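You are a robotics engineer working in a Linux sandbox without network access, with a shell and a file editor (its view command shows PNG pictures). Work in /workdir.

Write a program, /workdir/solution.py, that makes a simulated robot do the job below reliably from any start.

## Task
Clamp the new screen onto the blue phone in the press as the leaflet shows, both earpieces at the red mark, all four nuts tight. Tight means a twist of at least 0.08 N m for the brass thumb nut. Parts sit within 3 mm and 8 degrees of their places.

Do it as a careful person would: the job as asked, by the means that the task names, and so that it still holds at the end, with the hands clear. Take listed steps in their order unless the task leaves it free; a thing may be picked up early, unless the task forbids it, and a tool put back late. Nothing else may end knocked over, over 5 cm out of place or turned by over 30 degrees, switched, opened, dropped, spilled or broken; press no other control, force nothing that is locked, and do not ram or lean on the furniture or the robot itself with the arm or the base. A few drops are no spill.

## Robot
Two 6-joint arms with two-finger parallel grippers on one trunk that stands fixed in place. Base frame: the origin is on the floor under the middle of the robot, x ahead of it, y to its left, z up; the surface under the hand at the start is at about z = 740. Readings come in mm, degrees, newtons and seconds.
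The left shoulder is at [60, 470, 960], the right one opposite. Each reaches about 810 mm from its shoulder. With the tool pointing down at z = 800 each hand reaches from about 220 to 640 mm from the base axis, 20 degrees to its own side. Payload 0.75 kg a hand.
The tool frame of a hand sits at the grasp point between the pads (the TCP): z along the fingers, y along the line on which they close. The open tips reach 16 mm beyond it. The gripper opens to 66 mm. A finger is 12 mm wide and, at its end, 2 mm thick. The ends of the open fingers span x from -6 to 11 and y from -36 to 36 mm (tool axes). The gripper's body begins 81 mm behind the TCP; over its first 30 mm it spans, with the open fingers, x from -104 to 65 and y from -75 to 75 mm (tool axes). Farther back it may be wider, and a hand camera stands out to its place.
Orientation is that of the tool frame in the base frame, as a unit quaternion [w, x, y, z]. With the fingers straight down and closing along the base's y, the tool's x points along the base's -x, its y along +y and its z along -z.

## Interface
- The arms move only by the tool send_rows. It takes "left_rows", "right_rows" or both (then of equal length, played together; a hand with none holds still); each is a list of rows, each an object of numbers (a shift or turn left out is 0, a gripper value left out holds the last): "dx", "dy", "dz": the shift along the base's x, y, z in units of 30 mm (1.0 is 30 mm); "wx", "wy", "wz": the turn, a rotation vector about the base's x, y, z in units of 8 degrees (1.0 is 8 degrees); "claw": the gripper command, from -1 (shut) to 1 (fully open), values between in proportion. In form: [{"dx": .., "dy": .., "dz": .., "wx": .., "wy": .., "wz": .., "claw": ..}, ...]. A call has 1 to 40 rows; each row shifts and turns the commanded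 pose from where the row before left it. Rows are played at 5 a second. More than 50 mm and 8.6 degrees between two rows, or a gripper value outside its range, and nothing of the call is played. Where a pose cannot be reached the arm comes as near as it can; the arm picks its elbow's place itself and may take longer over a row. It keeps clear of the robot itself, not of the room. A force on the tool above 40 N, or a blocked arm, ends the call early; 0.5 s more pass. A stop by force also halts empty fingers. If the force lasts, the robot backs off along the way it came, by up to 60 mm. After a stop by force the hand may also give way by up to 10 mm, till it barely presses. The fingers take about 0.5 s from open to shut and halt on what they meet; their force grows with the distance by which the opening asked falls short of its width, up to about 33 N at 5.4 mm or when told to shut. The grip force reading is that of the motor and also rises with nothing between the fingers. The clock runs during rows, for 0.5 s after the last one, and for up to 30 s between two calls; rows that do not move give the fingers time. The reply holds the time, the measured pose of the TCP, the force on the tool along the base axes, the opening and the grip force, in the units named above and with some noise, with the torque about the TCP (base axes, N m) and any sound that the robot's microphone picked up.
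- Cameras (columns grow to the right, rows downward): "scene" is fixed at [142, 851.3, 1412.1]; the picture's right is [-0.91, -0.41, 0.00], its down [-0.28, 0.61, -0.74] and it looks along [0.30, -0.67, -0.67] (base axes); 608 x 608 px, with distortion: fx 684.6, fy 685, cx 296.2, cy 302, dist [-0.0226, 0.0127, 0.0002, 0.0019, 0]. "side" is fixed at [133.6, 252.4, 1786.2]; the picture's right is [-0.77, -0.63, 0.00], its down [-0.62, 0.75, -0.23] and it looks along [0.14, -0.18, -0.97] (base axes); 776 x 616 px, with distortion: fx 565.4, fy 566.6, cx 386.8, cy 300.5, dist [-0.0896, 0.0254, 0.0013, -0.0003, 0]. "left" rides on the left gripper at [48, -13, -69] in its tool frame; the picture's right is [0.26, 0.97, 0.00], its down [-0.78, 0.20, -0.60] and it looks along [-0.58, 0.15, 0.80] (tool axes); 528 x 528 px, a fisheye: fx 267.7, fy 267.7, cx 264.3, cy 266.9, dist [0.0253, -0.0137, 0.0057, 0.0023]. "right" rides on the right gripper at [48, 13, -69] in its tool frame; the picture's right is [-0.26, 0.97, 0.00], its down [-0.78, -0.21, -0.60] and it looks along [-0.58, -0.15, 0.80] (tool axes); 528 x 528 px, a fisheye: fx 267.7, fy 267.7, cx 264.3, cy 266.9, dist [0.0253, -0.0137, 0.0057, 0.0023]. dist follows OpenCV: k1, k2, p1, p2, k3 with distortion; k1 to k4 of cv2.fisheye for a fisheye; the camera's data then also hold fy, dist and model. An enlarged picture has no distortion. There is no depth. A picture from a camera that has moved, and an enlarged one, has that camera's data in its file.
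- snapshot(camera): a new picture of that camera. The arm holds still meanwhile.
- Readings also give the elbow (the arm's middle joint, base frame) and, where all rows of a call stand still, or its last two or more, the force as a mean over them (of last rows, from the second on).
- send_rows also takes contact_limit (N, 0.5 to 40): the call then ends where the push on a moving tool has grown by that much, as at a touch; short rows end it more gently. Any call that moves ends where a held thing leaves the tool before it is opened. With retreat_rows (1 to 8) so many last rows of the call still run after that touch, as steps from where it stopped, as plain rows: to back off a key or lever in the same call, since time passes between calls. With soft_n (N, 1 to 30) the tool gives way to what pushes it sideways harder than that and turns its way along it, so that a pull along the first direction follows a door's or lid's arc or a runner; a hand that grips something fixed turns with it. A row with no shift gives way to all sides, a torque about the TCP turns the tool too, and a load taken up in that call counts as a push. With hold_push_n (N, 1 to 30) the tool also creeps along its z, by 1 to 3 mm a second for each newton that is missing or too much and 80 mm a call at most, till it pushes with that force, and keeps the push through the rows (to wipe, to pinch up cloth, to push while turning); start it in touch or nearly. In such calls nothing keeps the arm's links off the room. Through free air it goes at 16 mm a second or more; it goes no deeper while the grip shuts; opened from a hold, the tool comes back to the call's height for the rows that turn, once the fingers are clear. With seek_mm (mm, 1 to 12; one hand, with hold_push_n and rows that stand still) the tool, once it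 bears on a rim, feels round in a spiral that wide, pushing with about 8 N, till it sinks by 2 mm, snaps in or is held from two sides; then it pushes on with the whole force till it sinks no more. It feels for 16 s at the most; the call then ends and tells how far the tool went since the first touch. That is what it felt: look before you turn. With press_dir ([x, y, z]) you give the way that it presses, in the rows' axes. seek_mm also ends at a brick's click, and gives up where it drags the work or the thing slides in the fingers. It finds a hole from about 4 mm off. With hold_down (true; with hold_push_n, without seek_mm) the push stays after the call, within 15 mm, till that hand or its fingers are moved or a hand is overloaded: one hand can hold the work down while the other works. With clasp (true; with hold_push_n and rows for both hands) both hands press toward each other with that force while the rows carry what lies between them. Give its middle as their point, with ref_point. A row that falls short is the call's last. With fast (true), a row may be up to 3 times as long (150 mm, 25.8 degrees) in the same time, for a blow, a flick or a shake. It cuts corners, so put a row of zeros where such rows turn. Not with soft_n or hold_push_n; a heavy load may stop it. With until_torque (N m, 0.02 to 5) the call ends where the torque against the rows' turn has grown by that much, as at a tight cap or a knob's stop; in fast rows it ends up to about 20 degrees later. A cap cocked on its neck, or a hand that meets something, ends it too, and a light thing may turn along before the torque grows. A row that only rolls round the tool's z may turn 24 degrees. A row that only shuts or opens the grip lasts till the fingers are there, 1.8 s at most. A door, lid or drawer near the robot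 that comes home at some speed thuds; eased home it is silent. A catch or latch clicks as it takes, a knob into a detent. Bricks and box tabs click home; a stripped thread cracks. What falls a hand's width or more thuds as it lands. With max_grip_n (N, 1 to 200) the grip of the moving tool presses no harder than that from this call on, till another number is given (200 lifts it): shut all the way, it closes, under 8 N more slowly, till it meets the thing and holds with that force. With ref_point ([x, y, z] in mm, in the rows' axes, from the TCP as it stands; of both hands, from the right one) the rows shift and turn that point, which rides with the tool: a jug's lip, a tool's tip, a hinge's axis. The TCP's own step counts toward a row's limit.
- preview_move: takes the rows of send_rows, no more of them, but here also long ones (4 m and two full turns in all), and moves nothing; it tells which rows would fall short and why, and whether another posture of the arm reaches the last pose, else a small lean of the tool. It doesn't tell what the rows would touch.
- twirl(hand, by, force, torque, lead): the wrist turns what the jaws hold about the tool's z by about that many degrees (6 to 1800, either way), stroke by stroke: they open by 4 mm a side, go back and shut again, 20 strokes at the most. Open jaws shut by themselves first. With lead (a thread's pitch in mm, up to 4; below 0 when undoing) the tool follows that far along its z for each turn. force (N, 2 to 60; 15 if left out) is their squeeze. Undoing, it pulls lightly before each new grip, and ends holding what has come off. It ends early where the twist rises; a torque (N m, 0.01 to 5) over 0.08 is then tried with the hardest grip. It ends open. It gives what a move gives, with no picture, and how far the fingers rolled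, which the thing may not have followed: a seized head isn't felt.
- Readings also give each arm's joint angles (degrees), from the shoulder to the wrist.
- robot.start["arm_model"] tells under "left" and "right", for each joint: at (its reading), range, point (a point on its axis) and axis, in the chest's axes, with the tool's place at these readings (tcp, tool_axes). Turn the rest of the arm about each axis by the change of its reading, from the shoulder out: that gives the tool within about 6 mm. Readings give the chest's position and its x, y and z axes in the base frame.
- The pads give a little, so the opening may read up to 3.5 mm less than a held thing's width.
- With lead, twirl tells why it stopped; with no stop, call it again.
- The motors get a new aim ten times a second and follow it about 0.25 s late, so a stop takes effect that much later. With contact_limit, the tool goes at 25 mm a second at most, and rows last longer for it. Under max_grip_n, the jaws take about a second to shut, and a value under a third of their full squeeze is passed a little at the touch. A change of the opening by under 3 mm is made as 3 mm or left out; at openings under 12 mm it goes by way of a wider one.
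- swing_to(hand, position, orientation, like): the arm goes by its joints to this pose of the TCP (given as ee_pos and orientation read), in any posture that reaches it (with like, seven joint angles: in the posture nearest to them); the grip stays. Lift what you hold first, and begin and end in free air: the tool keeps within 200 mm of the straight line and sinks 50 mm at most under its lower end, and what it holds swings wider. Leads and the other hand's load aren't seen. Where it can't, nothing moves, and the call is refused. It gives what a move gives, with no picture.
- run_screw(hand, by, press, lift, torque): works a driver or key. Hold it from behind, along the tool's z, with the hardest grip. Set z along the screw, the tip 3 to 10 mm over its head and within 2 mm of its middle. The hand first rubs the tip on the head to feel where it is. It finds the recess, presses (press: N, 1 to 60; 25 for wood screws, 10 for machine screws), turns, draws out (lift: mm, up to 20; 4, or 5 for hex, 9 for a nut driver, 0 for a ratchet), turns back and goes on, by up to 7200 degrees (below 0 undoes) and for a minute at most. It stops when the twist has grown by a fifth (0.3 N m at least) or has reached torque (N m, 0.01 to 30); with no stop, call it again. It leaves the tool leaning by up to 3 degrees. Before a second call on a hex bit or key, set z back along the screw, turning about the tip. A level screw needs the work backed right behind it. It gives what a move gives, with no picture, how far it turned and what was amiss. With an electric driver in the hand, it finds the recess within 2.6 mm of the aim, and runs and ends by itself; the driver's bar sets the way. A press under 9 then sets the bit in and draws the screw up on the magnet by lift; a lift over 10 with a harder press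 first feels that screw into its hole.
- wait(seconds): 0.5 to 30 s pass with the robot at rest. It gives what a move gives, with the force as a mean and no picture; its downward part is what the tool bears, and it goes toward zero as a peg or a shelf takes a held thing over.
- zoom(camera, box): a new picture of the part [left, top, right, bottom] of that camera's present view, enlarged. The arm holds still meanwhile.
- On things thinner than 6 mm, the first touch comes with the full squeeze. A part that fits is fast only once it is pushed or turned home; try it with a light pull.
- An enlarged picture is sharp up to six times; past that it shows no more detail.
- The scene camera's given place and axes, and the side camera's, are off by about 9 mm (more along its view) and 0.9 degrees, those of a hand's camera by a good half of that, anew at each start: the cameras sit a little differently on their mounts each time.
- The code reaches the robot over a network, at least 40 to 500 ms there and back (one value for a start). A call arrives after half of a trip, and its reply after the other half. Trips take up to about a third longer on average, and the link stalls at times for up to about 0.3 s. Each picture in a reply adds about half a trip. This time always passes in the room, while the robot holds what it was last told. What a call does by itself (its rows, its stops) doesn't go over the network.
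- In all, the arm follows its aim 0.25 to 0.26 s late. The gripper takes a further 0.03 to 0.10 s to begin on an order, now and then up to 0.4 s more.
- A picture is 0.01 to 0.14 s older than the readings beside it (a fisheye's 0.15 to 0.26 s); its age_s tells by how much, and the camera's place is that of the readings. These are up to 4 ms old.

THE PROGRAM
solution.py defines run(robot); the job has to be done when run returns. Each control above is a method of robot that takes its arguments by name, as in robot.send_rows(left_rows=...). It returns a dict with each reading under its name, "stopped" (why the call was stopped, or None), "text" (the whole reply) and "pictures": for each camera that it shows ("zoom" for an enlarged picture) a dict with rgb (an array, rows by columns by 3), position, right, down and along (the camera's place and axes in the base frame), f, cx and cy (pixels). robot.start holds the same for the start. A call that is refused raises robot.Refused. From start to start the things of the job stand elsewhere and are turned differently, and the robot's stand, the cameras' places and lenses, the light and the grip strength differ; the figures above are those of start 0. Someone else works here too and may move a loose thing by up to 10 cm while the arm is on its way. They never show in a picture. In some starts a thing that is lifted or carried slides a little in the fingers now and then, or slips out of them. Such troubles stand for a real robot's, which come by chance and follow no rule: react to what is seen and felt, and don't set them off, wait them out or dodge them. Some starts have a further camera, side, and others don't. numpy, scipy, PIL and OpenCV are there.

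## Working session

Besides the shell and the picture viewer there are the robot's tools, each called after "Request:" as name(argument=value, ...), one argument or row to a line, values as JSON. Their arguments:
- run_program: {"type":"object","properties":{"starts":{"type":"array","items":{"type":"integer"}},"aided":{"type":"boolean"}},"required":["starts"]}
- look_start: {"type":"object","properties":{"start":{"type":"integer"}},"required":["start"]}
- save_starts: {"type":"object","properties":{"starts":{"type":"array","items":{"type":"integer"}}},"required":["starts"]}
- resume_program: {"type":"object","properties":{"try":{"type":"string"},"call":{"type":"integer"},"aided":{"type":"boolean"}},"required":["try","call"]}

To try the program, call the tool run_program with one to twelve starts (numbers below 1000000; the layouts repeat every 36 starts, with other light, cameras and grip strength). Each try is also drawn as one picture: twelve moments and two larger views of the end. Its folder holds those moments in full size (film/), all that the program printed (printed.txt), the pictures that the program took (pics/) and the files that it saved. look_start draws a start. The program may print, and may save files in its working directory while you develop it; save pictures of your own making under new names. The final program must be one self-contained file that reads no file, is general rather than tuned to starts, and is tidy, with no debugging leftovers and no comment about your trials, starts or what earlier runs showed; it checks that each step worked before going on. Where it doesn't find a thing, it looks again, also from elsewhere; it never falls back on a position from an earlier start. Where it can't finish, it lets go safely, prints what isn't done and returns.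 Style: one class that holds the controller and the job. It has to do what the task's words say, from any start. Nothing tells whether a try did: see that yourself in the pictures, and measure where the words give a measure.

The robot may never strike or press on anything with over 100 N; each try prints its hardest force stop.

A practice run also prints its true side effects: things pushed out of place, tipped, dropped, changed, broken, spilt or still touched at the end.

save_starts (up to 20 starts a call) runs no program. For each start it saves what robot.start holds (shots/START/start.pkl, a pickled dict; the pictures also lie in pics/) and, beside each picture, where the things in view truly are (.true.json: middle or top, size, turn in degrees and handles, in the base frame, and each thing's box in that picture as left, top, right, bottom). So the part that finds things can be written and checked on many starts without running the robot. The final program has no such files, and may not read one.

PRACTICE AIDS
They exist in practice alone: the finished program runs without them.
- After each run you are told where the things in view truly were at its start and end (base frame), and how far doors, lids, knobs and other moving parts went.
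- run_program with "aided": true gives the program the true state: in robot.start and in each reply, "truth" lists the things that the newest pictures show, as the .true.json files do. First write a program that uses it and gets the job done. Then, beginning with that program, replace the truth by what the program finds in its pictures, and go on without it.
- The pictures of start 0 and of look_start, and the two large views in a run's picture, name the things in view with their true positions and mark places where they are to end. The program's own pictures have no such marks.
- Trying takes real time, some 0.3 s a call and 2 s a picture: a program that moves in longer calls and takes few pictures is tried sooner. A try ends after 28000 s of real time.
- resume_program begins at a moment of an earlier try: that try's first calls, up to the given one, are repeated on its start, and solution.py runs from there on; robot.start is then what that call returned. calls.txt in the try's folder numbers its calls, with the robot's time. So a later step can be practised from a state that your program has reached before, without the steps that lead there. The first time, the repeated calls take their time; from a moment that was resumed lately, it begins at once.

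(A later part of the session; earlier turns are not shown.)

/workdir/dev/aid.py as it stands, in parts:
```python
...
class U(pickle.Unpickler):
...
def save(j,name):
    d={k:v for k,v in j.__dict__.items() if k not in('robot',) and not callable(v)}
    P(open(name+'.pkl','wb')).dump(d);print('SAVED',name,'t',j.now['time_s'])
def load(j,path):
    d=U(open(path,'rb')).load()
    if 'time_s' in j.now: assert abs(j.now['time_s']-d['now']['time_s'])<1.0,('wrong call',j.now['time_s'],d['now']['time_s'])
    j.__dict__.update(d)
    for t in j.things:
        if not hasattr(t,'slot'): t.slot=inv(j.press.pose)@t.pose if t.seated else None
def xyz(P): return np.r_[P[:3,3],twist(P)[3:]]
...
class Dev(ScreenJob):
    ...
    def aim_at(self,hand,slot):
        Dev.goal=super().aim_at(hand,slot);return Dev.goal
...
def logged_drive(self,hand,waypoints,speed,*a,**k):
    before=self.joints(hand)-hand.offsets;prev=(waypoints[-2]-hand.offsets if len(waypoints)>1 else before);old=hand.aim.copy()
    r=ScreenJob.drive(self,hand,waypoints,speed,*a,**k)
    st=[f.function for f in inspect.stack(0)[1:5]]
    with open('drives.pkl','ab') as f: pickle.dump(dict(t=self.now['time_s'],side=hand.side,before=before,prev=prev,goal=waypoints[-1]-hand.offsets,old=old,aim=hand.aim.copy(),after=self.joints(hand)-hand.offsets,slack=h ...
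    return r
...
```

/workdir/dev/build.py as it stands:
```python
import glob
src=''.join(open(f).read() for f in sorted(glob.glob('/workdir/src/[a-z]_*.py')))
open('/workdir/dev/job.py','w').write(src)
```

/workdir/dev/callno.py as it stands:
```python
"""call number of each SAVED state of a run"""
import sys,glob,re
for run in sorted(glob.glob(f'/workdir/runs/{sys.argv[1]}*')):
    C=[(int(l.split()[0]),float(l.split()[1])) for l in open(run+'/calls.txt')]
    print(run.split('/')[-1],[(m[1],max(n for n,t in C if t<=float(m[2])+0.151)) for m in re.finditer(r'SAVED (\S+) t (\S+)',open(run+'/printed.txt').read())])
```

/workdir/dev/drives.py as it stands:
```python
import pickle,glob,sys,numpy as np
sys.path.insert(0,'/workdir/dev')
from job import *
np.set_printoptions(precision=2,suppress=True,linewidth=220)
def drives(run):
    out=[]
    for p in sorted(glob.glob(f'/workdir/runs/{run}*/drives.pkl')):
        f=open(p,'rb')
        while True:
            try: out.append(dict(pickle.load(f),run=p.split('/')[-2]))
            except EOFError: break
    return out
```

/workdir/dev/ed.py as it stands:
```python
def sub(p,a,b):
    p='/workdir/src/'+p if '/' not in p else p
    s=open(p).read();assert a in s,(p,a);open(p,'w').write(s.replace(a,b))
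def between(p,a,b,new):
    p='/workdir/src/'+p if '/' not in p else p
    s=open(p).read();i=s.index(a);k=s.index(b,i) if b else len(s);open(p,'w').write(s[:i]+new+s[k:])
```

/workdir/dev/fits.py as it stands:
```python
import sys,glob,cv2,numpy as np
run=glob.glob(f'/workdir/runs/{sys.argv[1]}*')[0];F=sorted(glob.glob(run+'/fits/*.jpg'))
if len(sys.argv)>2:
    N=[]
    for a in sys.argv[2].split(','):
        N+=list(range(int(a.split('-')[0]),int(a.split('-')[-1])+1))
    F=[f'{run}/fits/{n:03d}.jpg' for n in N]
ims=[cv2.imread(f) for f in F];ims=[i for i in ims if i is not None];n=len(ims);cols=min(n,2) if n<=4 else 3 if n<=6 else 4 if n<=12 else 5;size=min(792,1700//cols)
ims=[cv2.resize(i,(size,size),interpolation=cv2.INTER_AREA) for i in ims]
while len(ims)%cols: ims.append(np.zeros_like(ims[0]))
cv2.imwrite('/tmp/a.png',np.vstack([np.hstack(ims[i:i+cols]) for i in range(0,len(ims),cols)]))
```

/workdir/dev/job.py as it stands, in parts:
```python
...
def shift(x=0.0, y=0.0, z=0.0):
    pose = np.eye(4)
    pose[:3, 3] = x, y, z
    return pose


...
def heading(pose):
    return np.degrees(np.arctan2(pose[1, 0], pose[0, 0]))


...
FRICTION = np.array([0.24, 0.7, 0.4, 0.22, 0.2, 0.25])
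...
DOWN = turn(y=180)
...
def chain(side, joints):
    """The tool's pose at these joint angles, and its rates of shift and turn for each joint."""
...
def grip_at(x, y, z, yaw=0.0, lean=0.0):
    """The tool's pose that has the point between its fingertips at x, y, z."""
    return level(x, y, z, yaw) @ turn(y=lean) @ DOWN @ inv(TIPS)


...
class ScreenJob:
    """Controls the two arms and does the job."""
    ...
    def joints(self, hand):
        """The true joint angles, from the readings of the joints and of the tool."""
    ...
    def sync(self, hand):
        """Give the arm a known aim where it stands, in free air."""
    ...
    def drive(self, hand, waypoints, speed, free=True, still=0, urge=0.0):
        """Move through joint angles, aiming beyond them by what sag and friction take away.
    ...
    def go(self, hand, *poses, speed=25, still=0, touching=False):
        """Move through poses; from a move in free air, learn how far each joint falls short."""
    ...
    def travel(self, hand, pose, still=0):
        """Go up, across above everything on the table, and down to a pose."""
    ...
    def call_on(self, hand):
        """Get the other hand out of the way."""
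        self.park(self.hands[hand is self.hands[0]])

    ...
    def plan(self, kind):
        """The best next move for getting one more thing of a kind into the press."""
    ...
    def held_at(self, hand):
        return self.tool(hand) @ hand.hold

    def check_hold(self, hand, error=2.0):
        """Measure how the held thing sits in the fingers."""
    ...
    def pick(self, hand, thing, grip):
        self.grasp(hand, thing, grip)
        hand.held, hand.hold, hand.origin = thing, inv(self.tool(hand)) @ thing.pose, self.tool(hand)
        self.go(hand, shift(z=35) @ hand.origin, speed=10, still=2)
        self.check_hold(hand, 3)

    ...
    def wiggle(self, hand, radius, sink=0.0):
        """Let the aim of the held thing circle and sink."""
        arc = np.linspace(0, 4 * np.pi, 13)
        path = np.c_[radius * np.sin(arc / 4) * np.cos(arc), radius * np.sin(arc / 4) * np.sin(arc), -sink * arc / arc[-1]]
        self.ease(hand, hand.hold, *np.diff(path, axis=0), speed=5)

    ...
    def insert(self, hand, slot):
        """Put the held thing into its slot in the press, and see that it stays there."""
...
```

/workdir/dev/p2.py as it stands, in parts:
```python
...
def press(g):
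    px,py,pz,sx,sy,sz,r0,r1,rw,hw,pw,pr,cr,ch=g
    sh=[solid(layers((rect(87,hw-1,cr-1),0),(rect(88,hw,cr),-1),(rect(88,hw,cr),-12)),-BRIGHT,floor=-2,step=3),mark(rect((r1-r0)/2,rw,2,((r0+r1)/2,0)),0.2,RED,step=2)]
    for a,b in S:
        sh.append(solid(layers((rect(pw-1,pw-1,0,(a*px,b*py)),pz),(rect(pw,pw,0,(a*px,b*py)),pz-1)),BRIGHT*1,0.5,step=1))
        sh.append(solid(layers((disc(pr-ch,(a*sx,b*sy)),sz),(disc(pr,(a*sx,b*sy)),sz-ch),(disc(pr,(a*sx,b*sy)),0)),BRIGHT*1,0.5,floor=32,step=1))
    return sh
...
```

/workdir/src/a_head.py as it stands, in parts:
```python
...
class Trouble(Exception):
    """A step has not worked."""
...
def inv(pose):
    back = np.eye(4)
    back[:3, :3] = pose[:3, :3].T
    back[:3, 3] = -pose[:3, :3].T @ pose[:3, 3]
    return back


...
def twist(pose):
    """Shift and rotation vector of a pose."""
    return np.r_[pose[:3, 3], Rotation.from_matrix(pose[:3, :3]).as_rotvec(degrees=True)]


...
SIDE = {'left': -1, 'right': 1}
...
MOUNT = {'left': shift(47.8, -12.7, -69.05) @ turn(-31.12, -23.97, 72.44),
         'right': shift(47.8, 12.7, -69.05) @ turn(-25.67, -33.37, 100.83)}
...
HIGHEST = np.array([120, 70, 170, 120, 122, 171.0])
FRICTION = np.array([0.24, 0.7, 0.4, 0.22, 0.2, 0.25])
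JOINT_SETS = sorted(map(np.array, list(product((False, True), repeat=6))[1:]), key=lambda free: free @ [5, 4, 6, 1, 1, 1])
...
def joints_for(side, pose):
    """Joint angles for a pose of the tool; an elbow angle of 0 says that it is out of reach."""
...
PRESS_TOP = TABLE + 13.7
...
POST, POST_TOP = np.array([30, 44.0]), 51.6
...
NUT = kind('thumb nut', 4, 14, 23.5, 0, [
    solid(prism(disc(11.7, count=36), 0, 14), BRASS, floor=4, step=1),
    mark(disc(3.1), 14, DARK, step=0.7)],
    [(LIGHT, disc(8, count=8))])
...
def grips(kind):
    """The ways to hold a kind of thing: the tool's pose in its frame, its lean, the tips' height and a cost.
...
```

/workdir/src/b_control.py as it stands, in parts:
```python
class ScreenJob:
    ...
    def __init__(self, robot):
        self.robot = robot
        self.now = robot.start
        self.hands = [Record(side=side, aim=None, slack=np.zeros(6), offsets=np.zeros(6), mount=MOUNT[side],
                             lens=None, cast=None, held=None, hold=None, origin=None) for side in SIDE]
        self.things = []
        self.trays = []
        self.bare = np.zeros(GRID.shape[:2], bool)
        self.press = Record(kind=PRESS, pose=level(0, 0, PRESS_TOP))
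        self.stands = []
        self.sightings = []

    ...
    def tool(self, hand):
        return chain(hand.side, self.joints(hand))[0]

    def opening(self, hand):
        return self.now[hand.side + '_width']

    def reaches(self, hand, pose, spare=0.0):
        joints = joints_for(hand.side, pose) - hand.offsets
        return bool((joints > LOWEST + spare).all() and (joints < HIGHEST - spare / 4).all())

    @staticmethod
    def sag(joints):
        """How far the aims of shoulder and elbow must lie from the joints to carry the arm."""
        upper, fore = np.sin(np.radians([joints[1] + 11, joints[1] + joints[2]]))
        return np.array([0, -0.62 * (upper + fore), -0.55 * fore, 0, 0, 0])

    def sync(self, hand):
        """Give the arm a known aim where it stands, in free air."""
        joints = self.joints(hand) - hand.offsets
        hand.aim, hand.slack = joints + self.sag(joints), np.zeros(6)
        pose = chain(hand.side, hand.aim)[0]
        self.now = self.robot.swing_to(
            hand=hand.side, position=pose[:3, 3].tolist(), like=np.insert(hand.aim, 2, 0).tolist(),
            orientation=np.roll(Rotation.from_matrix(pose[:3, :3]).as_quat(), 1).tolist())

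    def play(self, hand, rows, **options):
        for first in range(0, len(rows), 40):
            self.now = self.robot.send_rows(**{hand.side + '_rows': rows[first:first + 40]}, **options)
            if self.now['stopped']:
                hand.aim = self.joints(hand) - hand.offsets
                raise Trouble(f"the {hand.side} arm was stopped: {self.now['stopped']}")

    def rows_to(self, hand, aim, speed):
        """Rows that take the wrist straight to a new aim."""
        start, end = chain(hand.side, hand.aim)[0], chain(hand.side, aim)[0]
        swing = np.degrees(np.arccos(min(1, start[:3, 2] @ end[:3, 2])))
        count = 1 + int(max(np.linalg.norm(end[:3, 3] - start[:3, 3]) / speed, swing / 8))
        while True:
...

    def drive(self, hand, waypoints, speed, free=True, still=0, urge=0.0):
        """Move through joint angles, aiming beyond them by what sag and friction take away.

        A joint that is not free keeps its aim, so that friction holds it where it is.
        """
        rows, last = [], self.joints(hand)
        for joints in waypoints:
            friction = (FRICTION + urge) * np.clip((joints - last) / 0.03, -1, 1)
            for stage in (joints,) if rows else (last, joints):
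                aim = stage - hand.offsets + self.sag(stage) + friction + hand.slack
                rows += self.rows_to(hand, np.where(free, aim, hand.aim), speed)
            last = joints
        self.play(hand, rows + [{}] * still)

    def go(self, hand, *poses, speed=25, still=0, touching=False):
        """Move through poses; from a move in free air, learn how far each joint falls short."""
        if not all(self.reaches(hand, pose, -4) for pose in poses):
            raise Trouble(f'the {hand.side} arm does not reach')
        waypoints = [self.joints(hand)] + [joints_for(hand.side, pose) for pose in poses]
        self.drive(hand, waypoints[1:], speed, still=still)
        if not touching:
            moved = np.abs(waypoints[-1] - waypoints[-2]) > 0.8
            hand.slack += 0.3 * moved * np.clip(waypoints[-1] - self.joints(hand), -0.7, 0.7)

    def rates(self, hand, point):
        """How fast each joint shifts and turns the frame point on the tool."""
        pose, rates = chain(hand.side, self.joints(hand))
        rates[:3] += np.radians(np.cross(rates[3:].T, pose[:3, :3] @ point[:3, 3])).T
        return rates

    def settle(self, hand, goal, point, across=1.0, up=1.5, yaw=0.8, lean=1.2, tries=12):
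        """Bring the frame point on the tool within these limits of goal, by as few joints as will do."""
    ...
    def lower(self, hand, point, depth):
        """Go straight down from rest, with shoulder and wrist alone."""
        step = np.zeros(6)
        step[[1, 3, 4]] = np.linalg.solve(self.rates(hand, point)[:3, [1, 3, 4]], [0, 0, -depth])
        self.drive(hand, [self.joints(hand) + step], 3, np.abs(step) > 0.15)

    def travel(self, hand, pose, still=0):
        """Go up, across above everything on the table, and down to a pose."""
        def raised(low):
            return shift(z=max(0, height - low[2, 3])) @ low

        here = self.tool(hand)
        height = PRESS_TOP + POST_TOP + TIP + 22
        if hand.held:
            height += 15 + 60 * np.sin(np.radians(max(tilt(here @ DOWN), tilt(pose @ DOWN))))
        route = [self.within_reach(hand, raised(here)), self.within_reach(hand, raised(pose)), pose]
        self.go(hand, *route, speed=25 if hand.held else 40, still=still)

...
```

```bash
cd /workdir && cat > /tmp/d1.py <<'E'
import sys; sys.path.insert(0,'/workdir/dev')
from drives import *
D=drives('031')
print(len(D))
for d in D:
    sag=ScreenJob.sag(d['after'])
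    print(f"{d['t']:6.1f} {d['side'][0]} {'/'.join(d['who'][:2]):22s}",'want',(d['goal']-d['prev']).round(1),'miss',(d['after']-d['goal']).round(2),'aim-q-sag',(d['aim']-d['after']-sag).round(2),'sl',d['slack'].round(1)[1:3], 'q',d['after'].round()[[1,2,4]])
E
python3 /tmp/d1.py
```

```text
43
 361.8 r go/travel              want [0. 0. 0. 0. 0. 0.] miss [-0.35  0.36 -1.09  0.11  0.2  -0.5 ] aim-q-sag [ 0.35 -0.23  0.68 -0.11 -0.11  0.5 ] sl [ 0.1 -0.4] q [-21. 130.  70.]
 366.3 l go/travel              want [ 0.   5.6  1.7 -0.  -7.3  0. ] miss [-0.77  0.14 -0.14  0.11 -0.2  -0.95] aim-q-sag [ 0.77  0.61 -0.19 -0.13  0.29  0.95] sl [ 0.  -0.7] q [ 18. 120.  43.]
 369.4 l go/grasp               want [ 0.7  2.8  0.6  0.1 -3.3  0.9] miss [-0.51  0.07  0.07  0.02 -0.23 -0.33] aim-q-sag [ 0.75  0.64 -0.36  0.17  0.38  0.58] sl [ 0.  -0.7] q [ 21. 121.  39.]
 370.7 l settle/f               want [0.  0.  0.  1.1 0.  0. ] miss [ 0.    0.11  0.08  0.25  0.15 -0.16] aim-q-sag [ 0.74  0.53 -0.44 -0.06  0.23  0.74] sl [-0.  -0.7] q [ 21. 121.  39.]
 372.1 l go/grasp               want [ 0.5  3.2  0.  -1.3 -3.5  0.5] miss [-0.51  0.07  0.14 -0.07 -0.24 -0.65] aim-q-sag [ 0.75  0.61 -0.44 -0.18  0.46  1.  ] sl [-0.  -0.7] q [ 24. 121.  36.]
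 373.2 l settle/f               want [ 0.   0.   0.   1.5  0.  -1. ] miss [ 0.    0.18 -0.01  0.02 -0.11 -0.42] aim-q-sag [ 0.75  0.42 -0.43  0.19  0.57  0.27] sl [-0.  -0.7] q [ 24. 121.  36.]
 374.4 l settle/f               want [ 0.  -0.3  0.   0.   0.   0. ] miss [ 0.01  0.08 -0.04  0.38  0.19 -0.57] aim-q-sag [ 0.73 -0.82 -0.39 -0.19  0.38  0.84] sl [-0.  -0.7] q [ 24. 121.  36.]
 378.1 l go/pick                want [ 0.  -5.5 -0.5 -0.2  6.   0.3] miss [-0.47 -0.26 -0.08  0.25  0.27 -0.92] aim-q-sag [ 0.47 -0.47 -1.   -0.47  0.42  1.27] sl [-0.  -0.7] q [ 18. 121.  42.]
 386.1 l go/travel              want [ 0.   3.8  3.7 -0.  -7.5  0.1] miss [-0.33 -0.56  0.94 -0.3  -0.48  0.17] aim-q-sag [ 0.33  1.3  -1.23  0.13  0.69  0.18] sl [ 0.  -0.7] q [52. 55. 73.]
 388.7 l go/slip_on             want [ 0.   0.7  0.3 -0.  -0.9  0. ] miss [-0.24 -0.35  1.19 -0.07 -0.44 -0.21] aim-q-sag [ 0.24  1.26 -1.69  0.05  0.79  0.38] sl [ 0.2 -0.9] q [54. 56. 72.]
 390.1 l settle/f               want [ 0.  -0.2  0.   0.7 -0.8  0. ] miss [-0.02 -0.04  0.15 -0.   -0.12 -0.  ] aim-q-sag [ 0.27 -0.45 -1.84  0.22  0.61  0.38] sl [ 0.2 -0.9] q [53. 56. 72.]
 392.6 l lower/f                want [ 0.   1.1  0.   0.  -1.   0. ] miss [ 0.02 -0.78 -0.08  0.09 -0.2   0.  ] aim-q-sag [ 0.25  1.69 -1.76  0.13  0.68  0.38] sl [ 0.2 -0.9] q [54. 56. 70.]
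 404.6 l go/let_go              want [ 0.  -4.2 -1.9 -0.   6.   0. ] miss [ 0.01 -0.23  0.79 -0.13 -0.06 -0.1 ] aim-q-sag [-0.01 -0.27 -2.09  0.09  0.95  0.33] sl [ 0.2 -0.9] q [51. 55. 76.]
 413.4 l go/travel              want [ 0.   4.2  1.6 -0.  -5.8 -0. ] miss [-0.1   0.13 -0.38  0.02  0.14 -0.28] aim-q-sag [ 0.1   0.85 -0.33 -0.03  0.36  0.38] sl [ 0.3 -1.1] q [34. 92. 56.]
 416.3 l go/grasp               want [ 0.1  1.7  1.5  0.1 -3.1 -0. ] miss [-0.06  0.02 -0.15  0.01  0.09 -0.  ] aim-q-sag [ 0.3   0.92 -0.44  0.2   0.37  0.08] sl [ 0.2 -1. ] q [35. 93. 53.]
 417.9 l go/grasp               want [ 0.1  2.5  0.3 -0.  -2.8  0. ] miss [-0.07  0.26 -0.25 -0.2   0.26 -0.02] aim-q-sag [ 0.31  0.67 -0.29  0.12  0.17  0.13] sl [ 0.2 -0.9] q [38. 93. 50.]
 421.8 l go/pick                want [ 0.  -4.2 -0.4  0.   4.6 -0. ] miss [-0.    0.03 -0.06  0.15  0.07 -0.46] aim-q-sag [ 0.   -0.57 -1.29 -0.1   0.68  0.46] sl [ 0.2 -0.9] q [34. 93. 55.]
 428.6 l go/travel              want [ 0.   4.8  2.8  0.  -7.5 -0.1] miss [-0.24  0.05 -0.35  0.01  0.05 -0.18] aim-q-sag [ 0.24  0.8  -0.19  0.2   0.28  0.03] sl [ 0.1 -0.9] q [42. 75. 63.]
 431.0 l go/slip_on             want [ 0.   0.8  0.2  0.  -1.  -0. ] miss [-0.23 -0.2   0.26 -0.1  -0.37  0.05] aim-q-sag [ 0.23  1.03 -0.7   0.13  0.69 -0.05] sl [ 0.1 -0.8] q [43. 75. 62.]
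 432.2 l settle/f               want [ 0.   0.   0.   0.7  0.  -0.5] miss [ 0.    0.15  0.04  0.14  0.03 -0.02] aim-q-sag [ 0.23  0.88 -0.75  0.07  0.66 -0.13] sl [ 0.1 -0.8] q [43. 75. 62.]
 433.3 l settle/f               want [ 0.   0.   0.   0.  -0.1  0. ] miss [ 0.01  0.18 -0.    0.12  0.06 -0.29] aim-q-sag [ 0.21  0.7  -0.75 -0.04  0.37  0.16] sl [ 0.1 -0.8] q [44. 75. 62.]
 434.7 l settle/f               want [ 0.  -0.3  0.  -0.3  0.   0. ] miss [-0.02  0.06 -0.07  0.05 -0.02 -0.06] aim-q-sag [ 0.23 -0.63 -0.68 -0.28  0.39  0.22] sl [ 0.1 -0.8] q [43. 75. 62.]
 437.3 l lower/f                want [ 0.   1.2  0.   0.  -1.1  0. ] miss [ 0.01 -0.1   0.03 -0.12  0.02 -0.08] aim-q-sag [ 0.22  0.94 -0.72 -0.17  0.41  0.29] sl [ 0.1 -0.8] q [45. 75. 61.]
 445.4 l go/let_go              want [ 0.  -4.9 -1.4 -0.1  6.3  0.2] miss [-0.05 -0.04  0.29 -0.05  0.06 -0.2 ] aim-q-sag [ 0.05 -0.53 -1.53 -0.18  0.77  0.55] sl [ 0.1 -0.8] q [40. 74. 66.]
 451.1 l go/travel              want [ 0.   6.5  1.8 -1.9 -8.1  2.4] miss [-0.05  0.18 -0.03 -0.3  -0.32  0.13] aim-q-sag [ 0.05  0.66 -0.5   0.07  0.73  0.22] sl [ 0.1 -0.9] q [ 12. 131.  36.]
 454.1 l go/grasp               want [ 0.   3.1  0.4 -1.  -3.7  1.3] miss [-0.03  0.23 -0.35 -0.1   0.33 -0.07] aim-q-sag [ 0.27  0.56 -0.16 -0.04  0.18  0.38] sl [ 0.1 -0.9] q [ 16. 131.  33.]
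 455.6 l go/grasp               want [ 0.   3.7  0.5 -1.6 -4.3  2. ] miss [-0.01  0.27 -0.43 -0.19  0.33 -0.02] aim-q-sag [ 0.25  0.45 -0.08  0.08  0.08  0.35] sl [ 0.  -0.9] q [ 20. 131.  29.]
 456.8 l settle/f               want [0.  0.  0.  0.4 0.3 0. ] miss [-0.04  0.15  0.08  0.1   0.2   0.25] aim-q-sag [ 0.29  0.3  -0.16  0.29  0.51  0.1 ] sl [-0.1 -0.9] q [ 20. 131.  30.]
 457.9 l settle/f               want [ 0.  -0.4  0.   0.   0.  -0.7] miss [ 0.03 -0.17  0.07  0.1   0.01 -0.19] aim-q-sag [ 0.25 -0.59 -0.23  0.19  0.51  0.03] sl [-0.1 -0.9] q [ 19. 131.  30.]
 459.1 l settle/f               want [0.  0.1 0.  0.  0.  0. ] miss [-0.01  0.04  0.02  0.04  0.1  -0.08] aim-q-sag [ 0.26  0.59 -0.25  0.15  0.4   0.11] sl [-0.1 -0.9] q [ 20. 131.  30.]
 460.4 l settle/f               want [ 0.   0.   0.   0.  -0.4  0. ] miss [-0.03  0.28  0.02  0.04  0.09 -0.01] aim-q-sag [ 0.3   0.32 -0.27  0.1   0.22  0.12] sl [-0.1 -0.9] q [ 20. 131.  30.]
 461.5 l settle/f               want [ 0.  -0.3  0.   0.   0.   0. ] miss [ 0.02 -0.16 -0.    0.21 -0.12 -0.3 ] aim-q-sag [ 0.28 -0.6  -0.26 -0.11  0.34  0.42] sl [-0.1 -0.9] q [ 19. 131.  29.]
 462.7 l settle/f               want [0.  0.2 0.  0.  0.  0. ] miss [-0.    0.23  0.07 -0.4  -0.29  0.22] aim-q-sag [ 0.28  0.41 -0.34  0.29  0.62  0.19] sl [-0.1 -0.9] q [ 20. 131.  29.]
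 467.0 l go/pick                want [ 0.  -6.4 -0.4  2.6  6.7 -3. ] miss [-0.02 -0.18 -0.45 -0.11  0.08  0.1 ] aim-q-sag [ 0.02 -0.58 -0.86  0.5   0.63 -0.26] sl [-0.1 -0.9] q [ 13. 130.  36.]
 472.6 l go/travel              want [  0.    2.1   8.   -0.1 -10.1   0.8] miss [-0.12 -0.43  0.98  0.05 -0.37  0.04] aim-q-sag [ 0.12  1.12 -1.5  -0.06  0.66  0.27] sl [-0.  -0.9] q [62. 37. 78.]
 475.1 l go/slip_on             want [ 0.   0.6  0.4 -0.  -1.   0.1] miss [-0.07 -0.3   0.34  0.28 -0.52 -0.12] aim-q-sag [ 0.07  1.12 -1.07 -0.21  0.92  0.42] sl [ 0.1 -1.1] q [63. 36. 77.]
 476.3 l settle/f               want [0.  0.1 0.  0.  0.3 0. ] miss [ 0.01 -0.15  0.53  0.   -0.33  0.01] aim-q-sag [ 0.07  0.97 -1.6  -0.21  1.29  0.41] sl [ 0.1 -1.1] q [63. 37. 77.]
 477.9 l settle/f               want [ 0.  -0.1  0.   0.  -0.1  0. ] miss [ 0.   -0.09 -0.02 -0.26 -0.52  0.09] aim-q-sag [ 0.06 -0.59 -1.57  0.05  0.98  0.32] sl [ 0.1 -1.1] q [63. 37. 76.]
 479.3 l settle/f               want [0.  0.1 0.  0.  0.5 0. ] miss [-0.03 -0.26  0.35  0.04 -0.07  0.14] aim-q-sag [ 0.09  1.08 -1.92  0.01  1.02  0.19] sl [ 0.1 -1.1] q [63. 37. 76.]
 480.5 l settle/f               want [ 0.   0.   0.   0.2  0.  -0.3] miss [-0.01  0.2  -0.53  0.22  0.48 -0.05] aim-q-sag [ 0.1   0.88 -1.39  0.2   0.54 -0.14] sl [ 0.1 -1.1] q [63. 36. 77.]
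 481.6 l settle/f               want [ 0.   0.1  0.  -0.2 -0.3  0. ] miss [ 0.01 -0.07 -0.02  0.08  0.12 -0.2 ] aim-q-sag [ 0.09  0.99 -1.37 -0.1   0.44  0.06] sl [ 0.1 -1.1] q [63. 36. 77.]
 483.6 l lower/f                want [ 0.   1.2  0.  -0.  -1.   0. ] miss [-0.02 -0.67  0.22 -0.18 -0.1  -0.  ] aim-q-sag [ 0.11  1.49 -1.59  0.1   0.66  0.06] sl [ 0.1 -1.1] q [64. 37. 76.]
 495.4 l go/let_go              want [ 0.  -3.4 -2.9  0.1  6.3 -0.4] miss [ 0.01 -0.85  2.08  0.04 -0.87  0.14] aim-q-sag [-0.01  0.26 -3.61  0.38  1.82 -0.34] sl [ 0.1 -1.1] q [60. 36. 80.]
```

```bash
cd /workdir && ls runs/029_start7 && head -c 1500 runs/029_start7/calls.txt && echo && tail -n 5 runs/029_start7/calls.txt | cut -c1-300 && cat > /tmp/d2.py <<'E'
import sys; sys.path.insert(0,'/workdir/dev')
from aid import *
import glob
for p in sorted(glob.glob('/workdir/runs/02*/*.pkl')+glob.glob('/workdir/runs/031*/two.pkl')):
    if 'drives' in p: continue
    try: d=U(open(p,'rb')).load()
    except Exception as e: print(p,e);continue
    n=d['now'];o=[]
    for h in d['hands']:
        c=np.array(n[h.side+'_joint angles'])[[0,1,3,4,5,6]]
        o.append((chain(h.side,c)[0][:3,3]-n[h.side+'_ee_pos']).round(1));o.append(h.slack.round(1))
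    print(p.split('/',3)[3],*o)
print(n['text'])
E
python3 /tmp/d2.py
```

```text
calls.txt
dragged.pkl
film
film.png
fits
pics
printed.txt
solution.py
1 0.9 s swing_to
2 1.9 s swing_to
3 5.0 s send_rows
4 8.2 s send_rows
5 8.4 s snapshot
6 16.7 s send_rows
7 16.9 s snapshot
8 22.7 s send_rows
9 23.0 s snapshot
10 26.8 s send_rows
11 27.1 s snapshot
12 34.4 s send_rows
13 34.6 s snapshot
14 38.4 s send_rows
15 38.7 s snapshot
16 47.9 s send_rows
17 50.1 s send_rows
18 50.3 s snapshot
19 58.4 s send_rows
20 62.3 s send_rows
21 62.6 s snapshot
22 70.0 s send_rows
23 70.2 s snapshot
24 74.2 s send_rows
25 74.4 s snapshot
26 84.1 s send_rows
27 86.5 s send_rows
28 86.7 s snapshot
29 90.6 s send_rows
30 90.8 s snapshot
31 96.8 s send_rows
32 97.0 s snapshot
33 101.2 s send_rows
34 101.5 s snapshot
35 104.9 s send_rows
36 105.2 s snapshot
37 110.5 s send_rows
38 110.7 s snapshot
39 115.8 s send_rows
40 116.1 s snapshot
41 121.3 s send_rows
42 121.6 s snapshot
43 127.0 s send_rows
44 131.3 s send_rows
45 131.6 s snapshot
46 138.1 s send_rows
47 138.3 s snapshot
48 143.4 s send_rows
49 143.7 s snapshot
50 148.9 s send_rows
51 149.1 s snapshot
52 153.6 s send_rows
53 156.3 s send_rows
54 156.6 s zoom
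55 158.1 s send_rows
56 159.3 s send_rows
57 160.5 s send_rows
58 161.7 s send_rows
59 163.0 s send_rows
60 164.6 s send_rows
61 167.0 s send_rows
62 167.2 s zoom
63 173.7 s send_rows
64 175.9 s send_rows
65 177.2 s send_rows
66 179.4 s send_rows
67 188.7 s send_rows
68 189.8 s send_rows
69 193.8 s send_rows
70 194.1 s zoom
71 195.6 s send_rows
72 196.7 s send_rows
73 198.0 s send_rows
74 199.3 s send_rows
75 200.5 s send_rows
76 201.7 s
161 349.6 s send_rows
162 350.7 s send_rows
163 352.9 s send_rows
164 357.0 s send_rows
165 357.3 s snapshot
020_start0/cal.pkl [-0.3  0.  -0.1] [0. 0. 0. 0. 0. 0.] [0.  0.  0.2] [0. 0. 0. 0. 0. 0.]Traceback (most recent call last):
  File "/tmp/d2.py", line 8, in <module>
    n=d['now'];o=[]
      ~^^^^^^^
TypeError: tuple indices must be integers or slices, not str
```

```bash
cd /workdir && sed -i "s/    n=d\['now'\];o=\[\]/    if not isinstance(d,dict): continue\n    n=d['now'];o=[]/" /tmp/d2.py && python3 /tmp/d2.py
```

```text
020_start0/cal.pkl [-0.3  0.  -0.1] [0. 0. 0. 0. 0. 0.] [0.  0.  0.2] [0. 0. 0. 0. 0. 0.]
020_start2/cal.pkl [-0.1 -0.3  0. ] [0. 0. 0. 0. 0. 0.] [ 0.  -0.3 -0.5] [0. 0. 0. 0. 0. 0.]
020_start3/cal.pkl [0.1 0.  0.2] [0. 0. 0. 0. 0. 0.] [-0.2  0.2  0.2] [0. 0. 0. 0. 0. 0.]
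021_start10/cal.pkl [0.  0.  0.2] [0. 0. 0. 0. 0. 0.] [-0.  -0.1  0.6] [0. 0. 0. 0. 0. 0.]
021_start13/cal.pkl [-0.  -0.4 -0.3] [0. 0. 0. 0. 0. 0.] [ 0.1 -0.3  0.3] [0. 0. 0. 0. 0. 0.]
021_start14/cal.pkl [ 0.  -0.3 -0. ] [0. 0. 0. 0. 0. 0.] [-0.3  0.1  0.2] [0. 0. 0. 0. 0. 0.]
021_start15/cal.pkl [-0.2 -0.3  0.2] [0. 0. 0. 0. 0. 0.] [-0.2  0.2 -0.4] [0. 0. 0. 0. 0. 0.]
021_start16/cal.pkl [-0.2  0.1  0.1] [0. 0. 0. 0. 0. 0.] [-0.1 -0.2 -0.4] [0. 0. 0. 0. 0. 0.]
021_start5/cal.pkl [-0.1 -0.2 -0.1] [0. 0. 0. 0. 0. 0.] [0.2 0.  0.2] [0. 0. 0. 0. 0. 0.]
021_start6/cal.pkl [ 0.2 -0.   0. ] [0. 0. 0. 0. 0. 0.] [0.2 0.4 0.3] [0. 0. 0. 0. 0. 0.]
021_start7/cal.pkl [ 0.1 -0.3  0.2] [0. 0. 0. 0. 0. 0.] [ 0.3  0.2 -0.3] [0. 0. 0. 0. 0. 0.]
021_start8/cal.pkl [ 0.2 -0.  -0.2] [0. 0. 0. 0. 0. 0.] [-0.3  0.1  0.1] [0. 0. 0. 0. 0. 0.]
021_start9/cal.pkl [-0.3 -0.1 -0.2] [0. 0. 0. 0. 0. 0.] [-0.1  0.3  0.1] [0. 0. 0. 0. 0. 0.]
022_start0/stops.pkl [-0.2 -0.3  0. ] [ 0.  -0.3  0.2  0.1 -0.1 -0.4] [-0.   0.3  0.2] [0. 0. 0. 0. 0. 0.]
024_start0/flats.pkl [-0.6 -0.4  0.1] [ 0.  -0.6  0.3 -0.2 -0.2  0. ] [-0.   0.1  0.1] [0. 0. 0. 0. 0. 0.]
026_start7/dragged.pkl [ 0.   0.2 -0.1] [ 0.   0.4 -0.9 -0.   0.4  0.1] [ 0.2 -0.3 -0. ] [ 0.  -0.5  0.2  0.   0.2 -0. ]
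026_start7/stops.pkl [0.3 0.6 0.5] [ 0.2  0.2 -1.   0.2  0.1  0.3] [-0.2  0.  -0.4] [ 0.  -0.7  0.5  0.  -0.2 -0. ]
027_start7/grasped.pkl [-0.4 -0.2 -0.1] [ 0.  -0.1 -0.2 -0.   0.1  0. ] [0.1 0.1 0.3] [0. 0. 0. 0. 0. 0.]
029_start7/dragged.pkl [ 0.2 -0.1  0.1] [ 0.   0.  -0.7 -0.   0.3  0. ] [ 0.3 -0.6 -0.3] [ 0.   0.1 -0.4  0.   0.1  0. ]
031_start7/two.pkl [-0.1 -0.1  0.3] [ 0.   0.1 -0.9 -0.   0.6  0.1] [0.1 0.3 0.1] [ 0.   0.1 -0.4  0.   0.1  0. ]
time_s: 445.4
left_ee_pos: [348.1, 52.1, 824.4]
left_orientation: [-0.009, 0.998, -0.064, -0.006]
left_force: [0.8, -1.7, -6.1]
left_mean force: [0.51, -0.57, -5.47]
left_moment: [-0.09, -0.12, -0.11]
left_width: 38.9
left_finger_force: 0.0
left_joint angles: [55.5, 40.3, 0.0, 74.5, -0.2, 66.4, -131.7]
left_elbow: [196.1, 273.0, 1149.9]
right_ee_pos: [281.7, -402.5, 962.8]
right_orientation: [0.005, -0.048, 0.999, -0.008]
right_force: [1.0, 1.1, -0.3]
right_mean force: [0.14, 0.51, -0.14]
right_moment: [0.0, 0.03, -0.05]
right_width: 15.4
right_finger_force: 0.0
right_joint angles: [17.8, -21.1, 0.0, 130.3, -1.0, 70.5, 12.5]
right_elbow: [10.1, -485.8, 1261.0]
left joints allow a turn about the tool's z of: [40.0, -300.0]
chest position: [-0.0, -0.1, 959.9]
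chest axes: [[1.0, 0.0, 0.0], [0.0, 1.0, 0.0], [0.0, 0.0, 1.0]]
```

```bash
cd /workdir && cat > solution.py <<'E'
import sys; sys.path.insert(0,'/workdir/dev')
from aid import *
def run(robot):
    j=Dev(robot);load(j,'/workdir/runs/029_start7/dragged.pkl')
    h=j.hands[0];j.call_on(h)
    def q(): return j.joints(h)-h.offsets
    def band(tag):
        h.slack[:]=0;c=j.joints(h);out=[]
        for s in(1,-1,1,-1):
            j.drive(h,[c+s*np.array([1.5,1.5,2.5,1.5,1.5,1.5])*[1,-1,1,1,1,1]],10);out.append(h.aim-q()-j.sag(q()))
        out=np.array(out);print(tag,'centre',out.mean(0),'half',(out[::2]-out[1::2]).mean(0)/2)
        j.drive(h,[c],10)
    def swing(aim):
        pose=chain(h.side,aim)[0];t=j.now['time_s']
        try:
            j.now=robot.swing_to(hand=h.side,position=pose[:3,3].tolist(),like=np.insert(aim,2,0).tolist(),orientation=np.roll(Rotation.from_matrix(pose[:3,:3]).as_quat(),1).tolist());h.aim=aim
        except robot.Refused as e: print('refused',e)
        return j.now['time_s']-t
    Q=np.array([45,55,42,0,80,-60.])+h.offsets
    P=chain('left',Q)[0];print(xyz(P))
    j.travel(h,P);band('before')
    j.sync(h);band('synced')
    rng=np.random.default_rng(0)
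    for mode in('rows','swing'):
        j.sync(h);c=j.joints(h)
        for k in(4,4,3,1,4,1,3,4,4,1):
            b=q();step=np.zeros(6);step[k]=0.4*np.sign(c[k]-j.joints(h)[k]+rng.normal()*0.2)
            if mode=='rows': j.drive(h,[j.joints(h)+step],10,step!=0);dt=0
            else:
                a=h.aim.copy();a[k]=(b+step+j.sag(b)+FRICTION*np.sign(step))[k];dt=swing(a)
            print(mode,k,step[k],(q()-b).round(2),round(dt,1))
        band('after '+mode)
    for z in(60,40,25):
        p=j.press.pose@grip_at(0,0,z,heading(P@DOWN)-heading(j.press.pose));j.go(h,p);print('z',z,swing(h.aim))
    j.go(h,shift(z=60)@p)
    print('\n'*3000)
E
python3 dev/build.py
```

```text
(no output)
```

Request:
resume_program(
  try="029_start7",
  call=165,
)

```text
start 7: the program ran to its end; ended at 439 s after 52 calls; force stops 0; side effects: none; picture: runs/032_start7/film.png
truly, at the start (base frame, mm): screen press middle [473.0, -2.0, 772.0], turned -93.0 degrees; orange corner stop middle [347.0, -40.0, 752.0], turned 169.0 degrees; orange corner stop middle [377.0, 113.0, 752.0], turned -52.0 degrees; orange corner stop middle [321.0, 309.0, 752.0], turned 36.0 degrees; orange corner stop middle [294.0, 223.0, 752.0], turned 6.0 degrees; green rubber pad middle [563.0, 316.0, 754.0], turned -110.0 degrees; open blue phone middle [533.0, 235.0, 757.0], turned -110.0 degrees; white screen bezel middle [503.0, 154.0, 754.0], turned -110.0 degrees; new phone screen middle [558.0, -184.0, 754.0], turned -100.0 degrees; yellow rubber pad middle [544.0, -269.0, 756.0], turned -100.0 degrees; pressure plate middle [529.0, -354.0, 758.0], turned -100.0 degrees; red clamp bar middle [285.0, -10.0, 745.0], turned 80.0 degrees; red clamp bar middle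 [294.0, -319.0, 745.0], turned 127.0 degrees; brass thumb nut middle [368.0, -105.0, 747.0], turned 0.0 degrees; brass thumb nut middle [386.0, -167.0, 747.0], turned -23.0 degrees; brass thumb nut middle [301.0, -176.0, 747.0], turned -63.0 degrees
truly, at the end (base frame, mm): screen press middle [413.0, 9.0, 772.0], turned -96.0 degrees; orange corner stop middle [318.0, -107.0, 752.0], turned -30.0 degrees; orange corner stop middle [382.0, 161.0, 752.0], turned -120.0 degrees; orange corner stop middle [321.0, 309.0, 752.0], turned 36.0 degrees; orange corner stop middle [294.0, 223.0, 752.0], turned 6.0 degrees; green rubber pad middle [563.0, 316.0, 754.0], turned -110.0 degrees; open blue phone middle [533.0, 235.0, 757.0], turned -110.0 degrees; white screen bezel middle [503.0, 154.0, 754.0], turned -110.0 degrees; new phone screen middle [558.0, -184.0, 754.0], turned -100.0 degrees; yellow rubber pad middle [544.0, -269.0, 756.0], turned -100.0 degrees; pressure plate middle [529.0, -354.0, 758.0], turned -100.0 degrees; red clamp bar middle [311.0, 168.0, 745.0], turned 30.0 degrees; red clamp bar middle [294.0, -319.0, 745.0], turned 127.0 degrees; brass thumb nut middle [368.0, -105.0, 747.0], turned 0.0 degrees; brass thumb nut middle [386.0, -167.0, 747.0], turned -23.0 degrees; brass thumb nut middle [301.0, -176.0, 747.0], turned -63.0 degrees
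```

```bash
cd /workdir && grep -v '^$' runs/032_start7/printed.txt | head -50
```

```text
[478.28  50.88 847.68 139.44 106.7   -1.05]
before centre [ 0.38  0.6  -1.89 -0.09  0.75  0.54] half [ 0.27 -0.63 -0.03  0.14  0.3   0.16]
synced centre [-0.02 -0.18 -0.14  0.14  0.02 -0.04] half [ 0.27 -0.87  0.5   0.12  0.07  0.25]
rows 4 0.4 [-0.    0.    0.01 -0.12  0.31  0.01] 0
rows 4 -0.4 [-0.03  0.02 -0.2   0.03 -0.59 -0.01] 0
rows 3 0.4 [ 0.01  0.01 -0.16  0.17  0.22 -0.01] 0
rows 1 -0.4 [ 0.02  0.01 -0.07  0.34  0.04  0.05] 0
rows 4 -0.4 [-0.04 -0.06  0.02  0.01 -0.44 -0.02] 0
rows 1 0.4 [ 0.    0.46  0.08  0.09 -0.19 -0.01] 0
rows 3 -0.4 [ 0.01  0.35 -0.15 -0.45  0.28  0.01] 0
rows 4 0.4 [ 0.01  0.01  0.02 -0.22  0.79 -0.02] 0
rows 4 -0.4 [-0.01  0.04 -0.11  0.16 -0.13 -0.02] 0
rows 1 -0.4 [ 0.01 -0.    0.02 -0.14 -0.17  0.01] 0
after rows centre [ 0.05 -0.25 -0.07 -0.03 -0.02  0.06] half [ 0.26 -0.83  0.35  0.15  0.24  0.29]
swing 4 -0.4 [ 0.01  0.01 -0.02 -0.11 -0.19  0.01] 1.0
swing 4 0.4 [-0.01 -0.04  0.19  0.05  0.38 -0.01] 1.0
swing 3 -0.4 [-0.01 -0.01  0.03 -0.64  0.03 -0.08] 0.9
swing 1 -0.4 [ 0.02  0.02 -0.21  0.06  0.28  0.  ] 1.0
swing 4 -0.4 [ 0.02 -0.02  0.01  0.03 -0.36  0.01] 1.0
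swing 1 -0.4 [-0.02 -0.02 -0.02  0.06  0.   -0.01] 0.9
swing 3 0.4 [-0.03 -0.01 -0.01  0.28  0.05  0.03] 1.0
swing 4 -0.4 [ 0.   -0.21  0.04  0.2  -0.54 -0.01] 1.0
swing 4 0.4 [ 0.03  0.02 -0.06 -0.03  0.34  0.01] 0.9
swing 1 0.4 [0.   0.34 0.06 0.1  0.23 0.05] 1.0
after swing centre [-0.02 -0.32  0.04  0.14  0.07 -0.03] half [ 0.34 -0.88  0.5  -0.02  0.01  0.4 ]
z 60 0.8999999999999773
z 40 1.0
z 25 1.0
```

```bash
cd /workdir && PYTHONPATH=dev python3 - <<'E'
from ed import *
sub('a_head.py',"FRICTION = np.array([0.24, 0.7, 0.4, 0.22, 0.2, 0.25])","FRICTION = np.array([0.24, 0.2, 0.15, 0.2, 0.2, 0.25])")
sub('b_control.py',"""aim=None, slack=np.zeros(6), offsets=np.zeros(6), mount=MOUNT[side],
                             lens=None, cast=None, held=None, hold=None, origin=None) for side in SIDE]""","""aim=None, slack=np.zeros(6), friction=FRICTION.copy(), offsets=np.zeros(6),
                             mount=MOUNT[side], lens=None, cast=None, held=None, hold=None, origin=None)
                      for side in SIDE]""")
between('b_control.py',"    @staticmethod\n    def sag","    def play",'''    @staticmethod
    def aim_for(hand, joints, ways=0.0, urge=0.0):
        """The aim that carries the arm at these joint angles, and moves each joint its way against friction."""
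        upper, fore = np.sin(np.radians([joints[1] + 11, joints[1] + joints[2]]))
        sag = np.array([0, -0.62 * (upper + fore), -0.55 * fore, 0, 0, 0])
        return joints - hand.offsets + sag + hand.slack + (hand.friction + 0.55 * np.abs(sag) + urge) * ways

    def sync(self, hand):
        """Tell the arm its aim outright, in free air: rows only shift it, and it drifts under load."""
        aim = self.aim_for(hand, self.joints(hand)) if hand.aim is None else hand.aim
        pose = chain(hand.side, aim)[0]
        try:
            self.now = self.robot.swing_to(
                hand=hand.side, position=pose[:3, 3].tolist(), like=np.insert(aim, 2, 0).tolist(),
                orientation=np.roll(Rotation.from_matrix(pose[:3, :3]).as_quat(), 1).tolist())
        except self.robot.Refused:
            pass
        hand.aim = aim

''')
between('b_control.py',"    def drive","    def rates",'''    def drive(self, hand, waypoints, speed, free=True, still=0, urge=0.0):
        """Move through joint angles. A joint that is not free keeps its aim, so that friction holds it."""
        rows, last = [], self.joints(hand)
        for joints in waypoints:
            for stage in (joints,) if rows else (last, joints):
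                aim = self.aim_for(hand, stage, np.clip((joints - last) / 0.03, -1, 1), urge)
                rows += self.rows_to(hand, np.where(free, aim, hand.aim), speed)
            last = joints
        self.play(hand, rows + [{}] * still)

    def go(self, hand, *poses, speed=25, still=0, touching=False):
        """Move through poses; from a move in free air, learn how far each joint falls short."""
        if not all(self.reaches(hand, pose, -4) for pose in poses):
            raise Trouble(f'the {hand.side} arm does not reach')
        waypoints = [self.joints(hand)] + [joints_for(hand.side, pose) for pose in poses]
        self.drive(hand, waypoints[1:], speed, still=still)
        if not touching:
            step = waypoints[-1] - waypoints[-2]
            short = (np.abs(step) > 0.8) * np.clip(waypoints[-1] - self.joints(hand), -0.7, 0.7)
            hand.slack += 0.2 * short
            hand.friction += 0.1 * short * np.sign(step)

''')
sub('b_control.py',"""        here = self.tool(hand)
        height = PRESS_TOP""","""        self.sync(hand)
        here = self.tool(hand)
        height = PRESS_TOP""")
E
python3 - <<'E'
import re
s=open('/workdir/dev/aid.py').read()
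s=s.replace("    for t in j.things:\n        if not hasattr(t,'slot')","    for h in j.hands:\n        if not hasattr(h,'friction'): h.friction=FRICTION.copy();h.slack=np.zeros(6)\n    for t in j.things:\n        if not hasattr(t,'slot')")
s=s.replace("slack=hand.slack.copy(),","slack=hand.slack.copy(),friction=hand.friction.copy(),")
open('/workdir/dev/aid.py','w').write(s)
E
cat > solution.py <<'E'
import sys; sys.path.insert(0,'/workdir/dev')
from aid import *
def run(robot):
    j=Dev(robot);load(j,'/workdir/runs/029_start7/dragged.pkl')
    m=j.plan(NUT);h=j.hands[m.way[0]];g=NUT.grips[m.way[1]];print(m.slot is None,h.side,g.style)
    j.pick(h,m.thing,g)
    slot=m.slot;entry=POST_TOP-slot[2,3]
    j.travel(h,j.press.pose@shift(z=entry+14)@slot@inv(h.hold),still=2)
    j.check_hold(h,4);goal=j.aim_at(h,slot)
    print('hold',xyz(h.hold),j.joints(h))
    above=shift(z=entry+3.5)@goal
    j.go(h,shift(z=8)@above@inv(h.hold),above@inv(h.hold),speed=6)
    j.settle(h,above,h.hold,0.6,1.5,3)
    save(j,'nutabove')
    j.lower(h,h.hold,j.height(h,goal)-entry+6)
    j.check_hold(h)
    j.wiggle(h,2,2);j.check_hold(h)
    save(j,'nuton')
    j.now=robot.twirl(hand=h.side,by=360,lead=1,torque=0.12);print(j.now['text'])
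    print(twist(inv(goal)@j.held_at(h)));j.check_hold(h);print(twist(inv(goal)@j.held_at(h)))
    print('\n'*3000)
E
python3 dev/build.py
```

```text
(no output)
```

Request:
resume_program(
  try="029_start7",
  call=165,
)

```text
start 7: the program ran to its end; ended at 428 s after 29 calls; force stops 0; side effects: none; picture: runs/033_start7/film.png
truly, at the start (base frame, mm): screen press middle [473.0, -2.0, 772.0], turned -93.0 degrees; orange corner stop middle [347.0, -40.0, 752.0], turned 169.0 degrees; orange corner stop middle [377.0, 113.0, 752.0], turned -52.0 degrees; orange corner stop middle [321.0, 309.0, 752.0], turned 36.0 degrees; orange corner stop middle [294.0, 223.0, 752.0], turned 6.0 degrees; green rubber pad middle [563.0, 316.0, 754.0], turned -110.0 degrees; open blue phone middle [533.0, 235.0, 757.0], turned -110.0 degrees; white screen bezel middle [503.0, 154.0, 754.0], turned -110.0 degrees; new phone screen middle [558.0, -184.0, 754.0], turned -100.0 degrees; yellow rubber pad middle [544.0, -269.0, 756.0], turned -100.0 degrees; pressure plate middle [529.0, -354.0, 758.0], turned -100.0 degrees; red clamp bar middle [285.0, -10.0, 745.0], turned 80.0 degrees; red clamp bar middle [294.0, -319.0, 745.0], turned 127.0 degrees; brass thumb nut middle [368.0, -105.0, 747.0], turned 0.0 degrees; brass thumb nut middle [386.0, -167.0, 747.0], turned -23.0 degrees; brass thumb nut middle [301.0, -176.0, 747.0], turned -63.0 degrees
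truly, at the end (base frame, mm): screen press middle [412.0, 9.0, 772.0], turned -96.0 degrees; orange corner stop middle [318.0, -107.0, 752.0], turned -30.0 degrees; orange corner stop middle [382.0, 161.0, 752.0], turned -120.0 degrees; orange corner stop middle [321.0, 309.0, 752.0], turned 36.0 degrees; orange corner stop middle [294.0, 223.0, 752.0], turned 6.0 degrees; green rubber pad middle [563.0, 316.0, 754.0], turned -110.0 degrees; open blue phone middle [533.0, 235.0, 757.0], turned -110.0 degrees; white screen bezel middle [503.0, 154.0, 754.0], turned -110.0 degrees; new phone screen middle [558.0, -184.0, 754.0], turned -100.0 degrees; yellow rubber pad middle [544.0, -269.0, 756.0], turned -100.0 degrees; pressure plate middle [529.0, -354.0, 758.0], turned -100.0 degrees; red clamp bar middle [311.0, 168.0, 745.0], turned 30.0 degrees; red clamp bar middle [294.0, -319.0, 745.0], turned 127.0 degrees; brass thumb nut middle [368.0, -105.0, 747.0], turned 0.0 degrees; brass thumb nut middle [437.0, -38.0, 808.0], turned 155.0 degrees; brass thumb nut middle [301.0, -176.0, 747.0], turned -63.0 degrees
```

```bash
cd /workdir && grep -v '^$' runs/033_start7/printed.txt | head -70; python3 dev/fits.py 033; python3 dev/callno.py 033
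```

```text
False right (3, 90, 0)
  [1] t365 locate thumb  0.99/89 [-0.1 -0.4  0.8 -0.   0.  -2.3]
   shut 22.9 33.3
  [2] t374 check_hold thumb  0.93/64 [ 0.3  0.1 -0.5 -0.1 -0.3 -0.2]
  [3] t378 check_hold thumb  0.94/64 [ 0.1  0.4 -0.3  1.   0.1 -1.5]
  [4] t378 aim_at press 0.70/179 [-0.1  0.1  0.3 -0.  -0.1 -0.2]
hold [  -0.52    0.44   18.44 -128.46  125.05   -1.19] [ 48.51  55.15  43.92   0.01  81.21 -35.24]
     settle  [-0.3 -0.1 14.1  0.3  0.2 -0.2] [12. 13. -4.]
SAVED nutabove t 390.8
     lower   [-0.6 -0.5  6.   0.   0.4 -0.2] [-2. -3.  5.]
  [5] t394 check_hold thumb  0.98/69 [ 0.2 -0.5  0.2  0.1 -0.8  0.4]
     wiggle  [-0.4 -0.9  6.   0.  -0.3  0.2] [ 4.  4. 10.]
  [6] t397 check_hold thumb  0.99/68 [-0.  -0.1  0.2 -0.1 -0.1  0.4]
SAVED nuton t 397.3
time_s: 427.9
left_ee_pos: [281.7, 406.8, 963.3]
left_orientation: [-0.002, 0.0, 1.0, 0.013]
left_force: [0.2, -0.1, 0.2]
left_mean force: [0.2, 0.06, 0.12]
left_moment: [0.0, -0.03, -0.02]
left_width: 29.3
left_finger_force: 0.0
left_joint angles: [17.1, -20.8, 0.0, 129.9, -1.4, 71.5, 17.5]
left_elbow: [12.0, 484.9, 1262.1]
right_ee_pos: [436.5, -38.3, 816.5]
right_orientation: [0.014, 0.882, 0.47, -0.015]
right_force: [1.8, 0.4, 0.3]
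right_mean force: [1.56, 0.53, 0.5]
right_moment: [-0.11, 0.03, 0.51]
right_width: 36.1
right_finger_force: 0.0
right_joint angles: [49.2, 57.6, 0.0, 42.9, -0.9, 81.6, 173.1]
right_elbow: [245.9, -254.1, 1070.9]
chest position: [-0.0, -0.1, 959.9]
chest axes: [[1.0, 0.0, 0.0], [0.0, 1.0, 0.0], [0.0, 0.0, 1.0]]
fingers rolled: 190.0
strokes: 4
stopped: the twist at the wrist rose to the torque asked for
[ -1.37  -2.01   2.21   2.79   3.48 146.89]
  [7] t428 check_hold thumb  0.96/87 [-0.3 -2.8  3.2 -3.   0.9  0.9]
[  0.56   0.3    5.26   0.46  -0.08 147.87]
033_start7 [('nutabove', 188), ('nuton', 191)]
```

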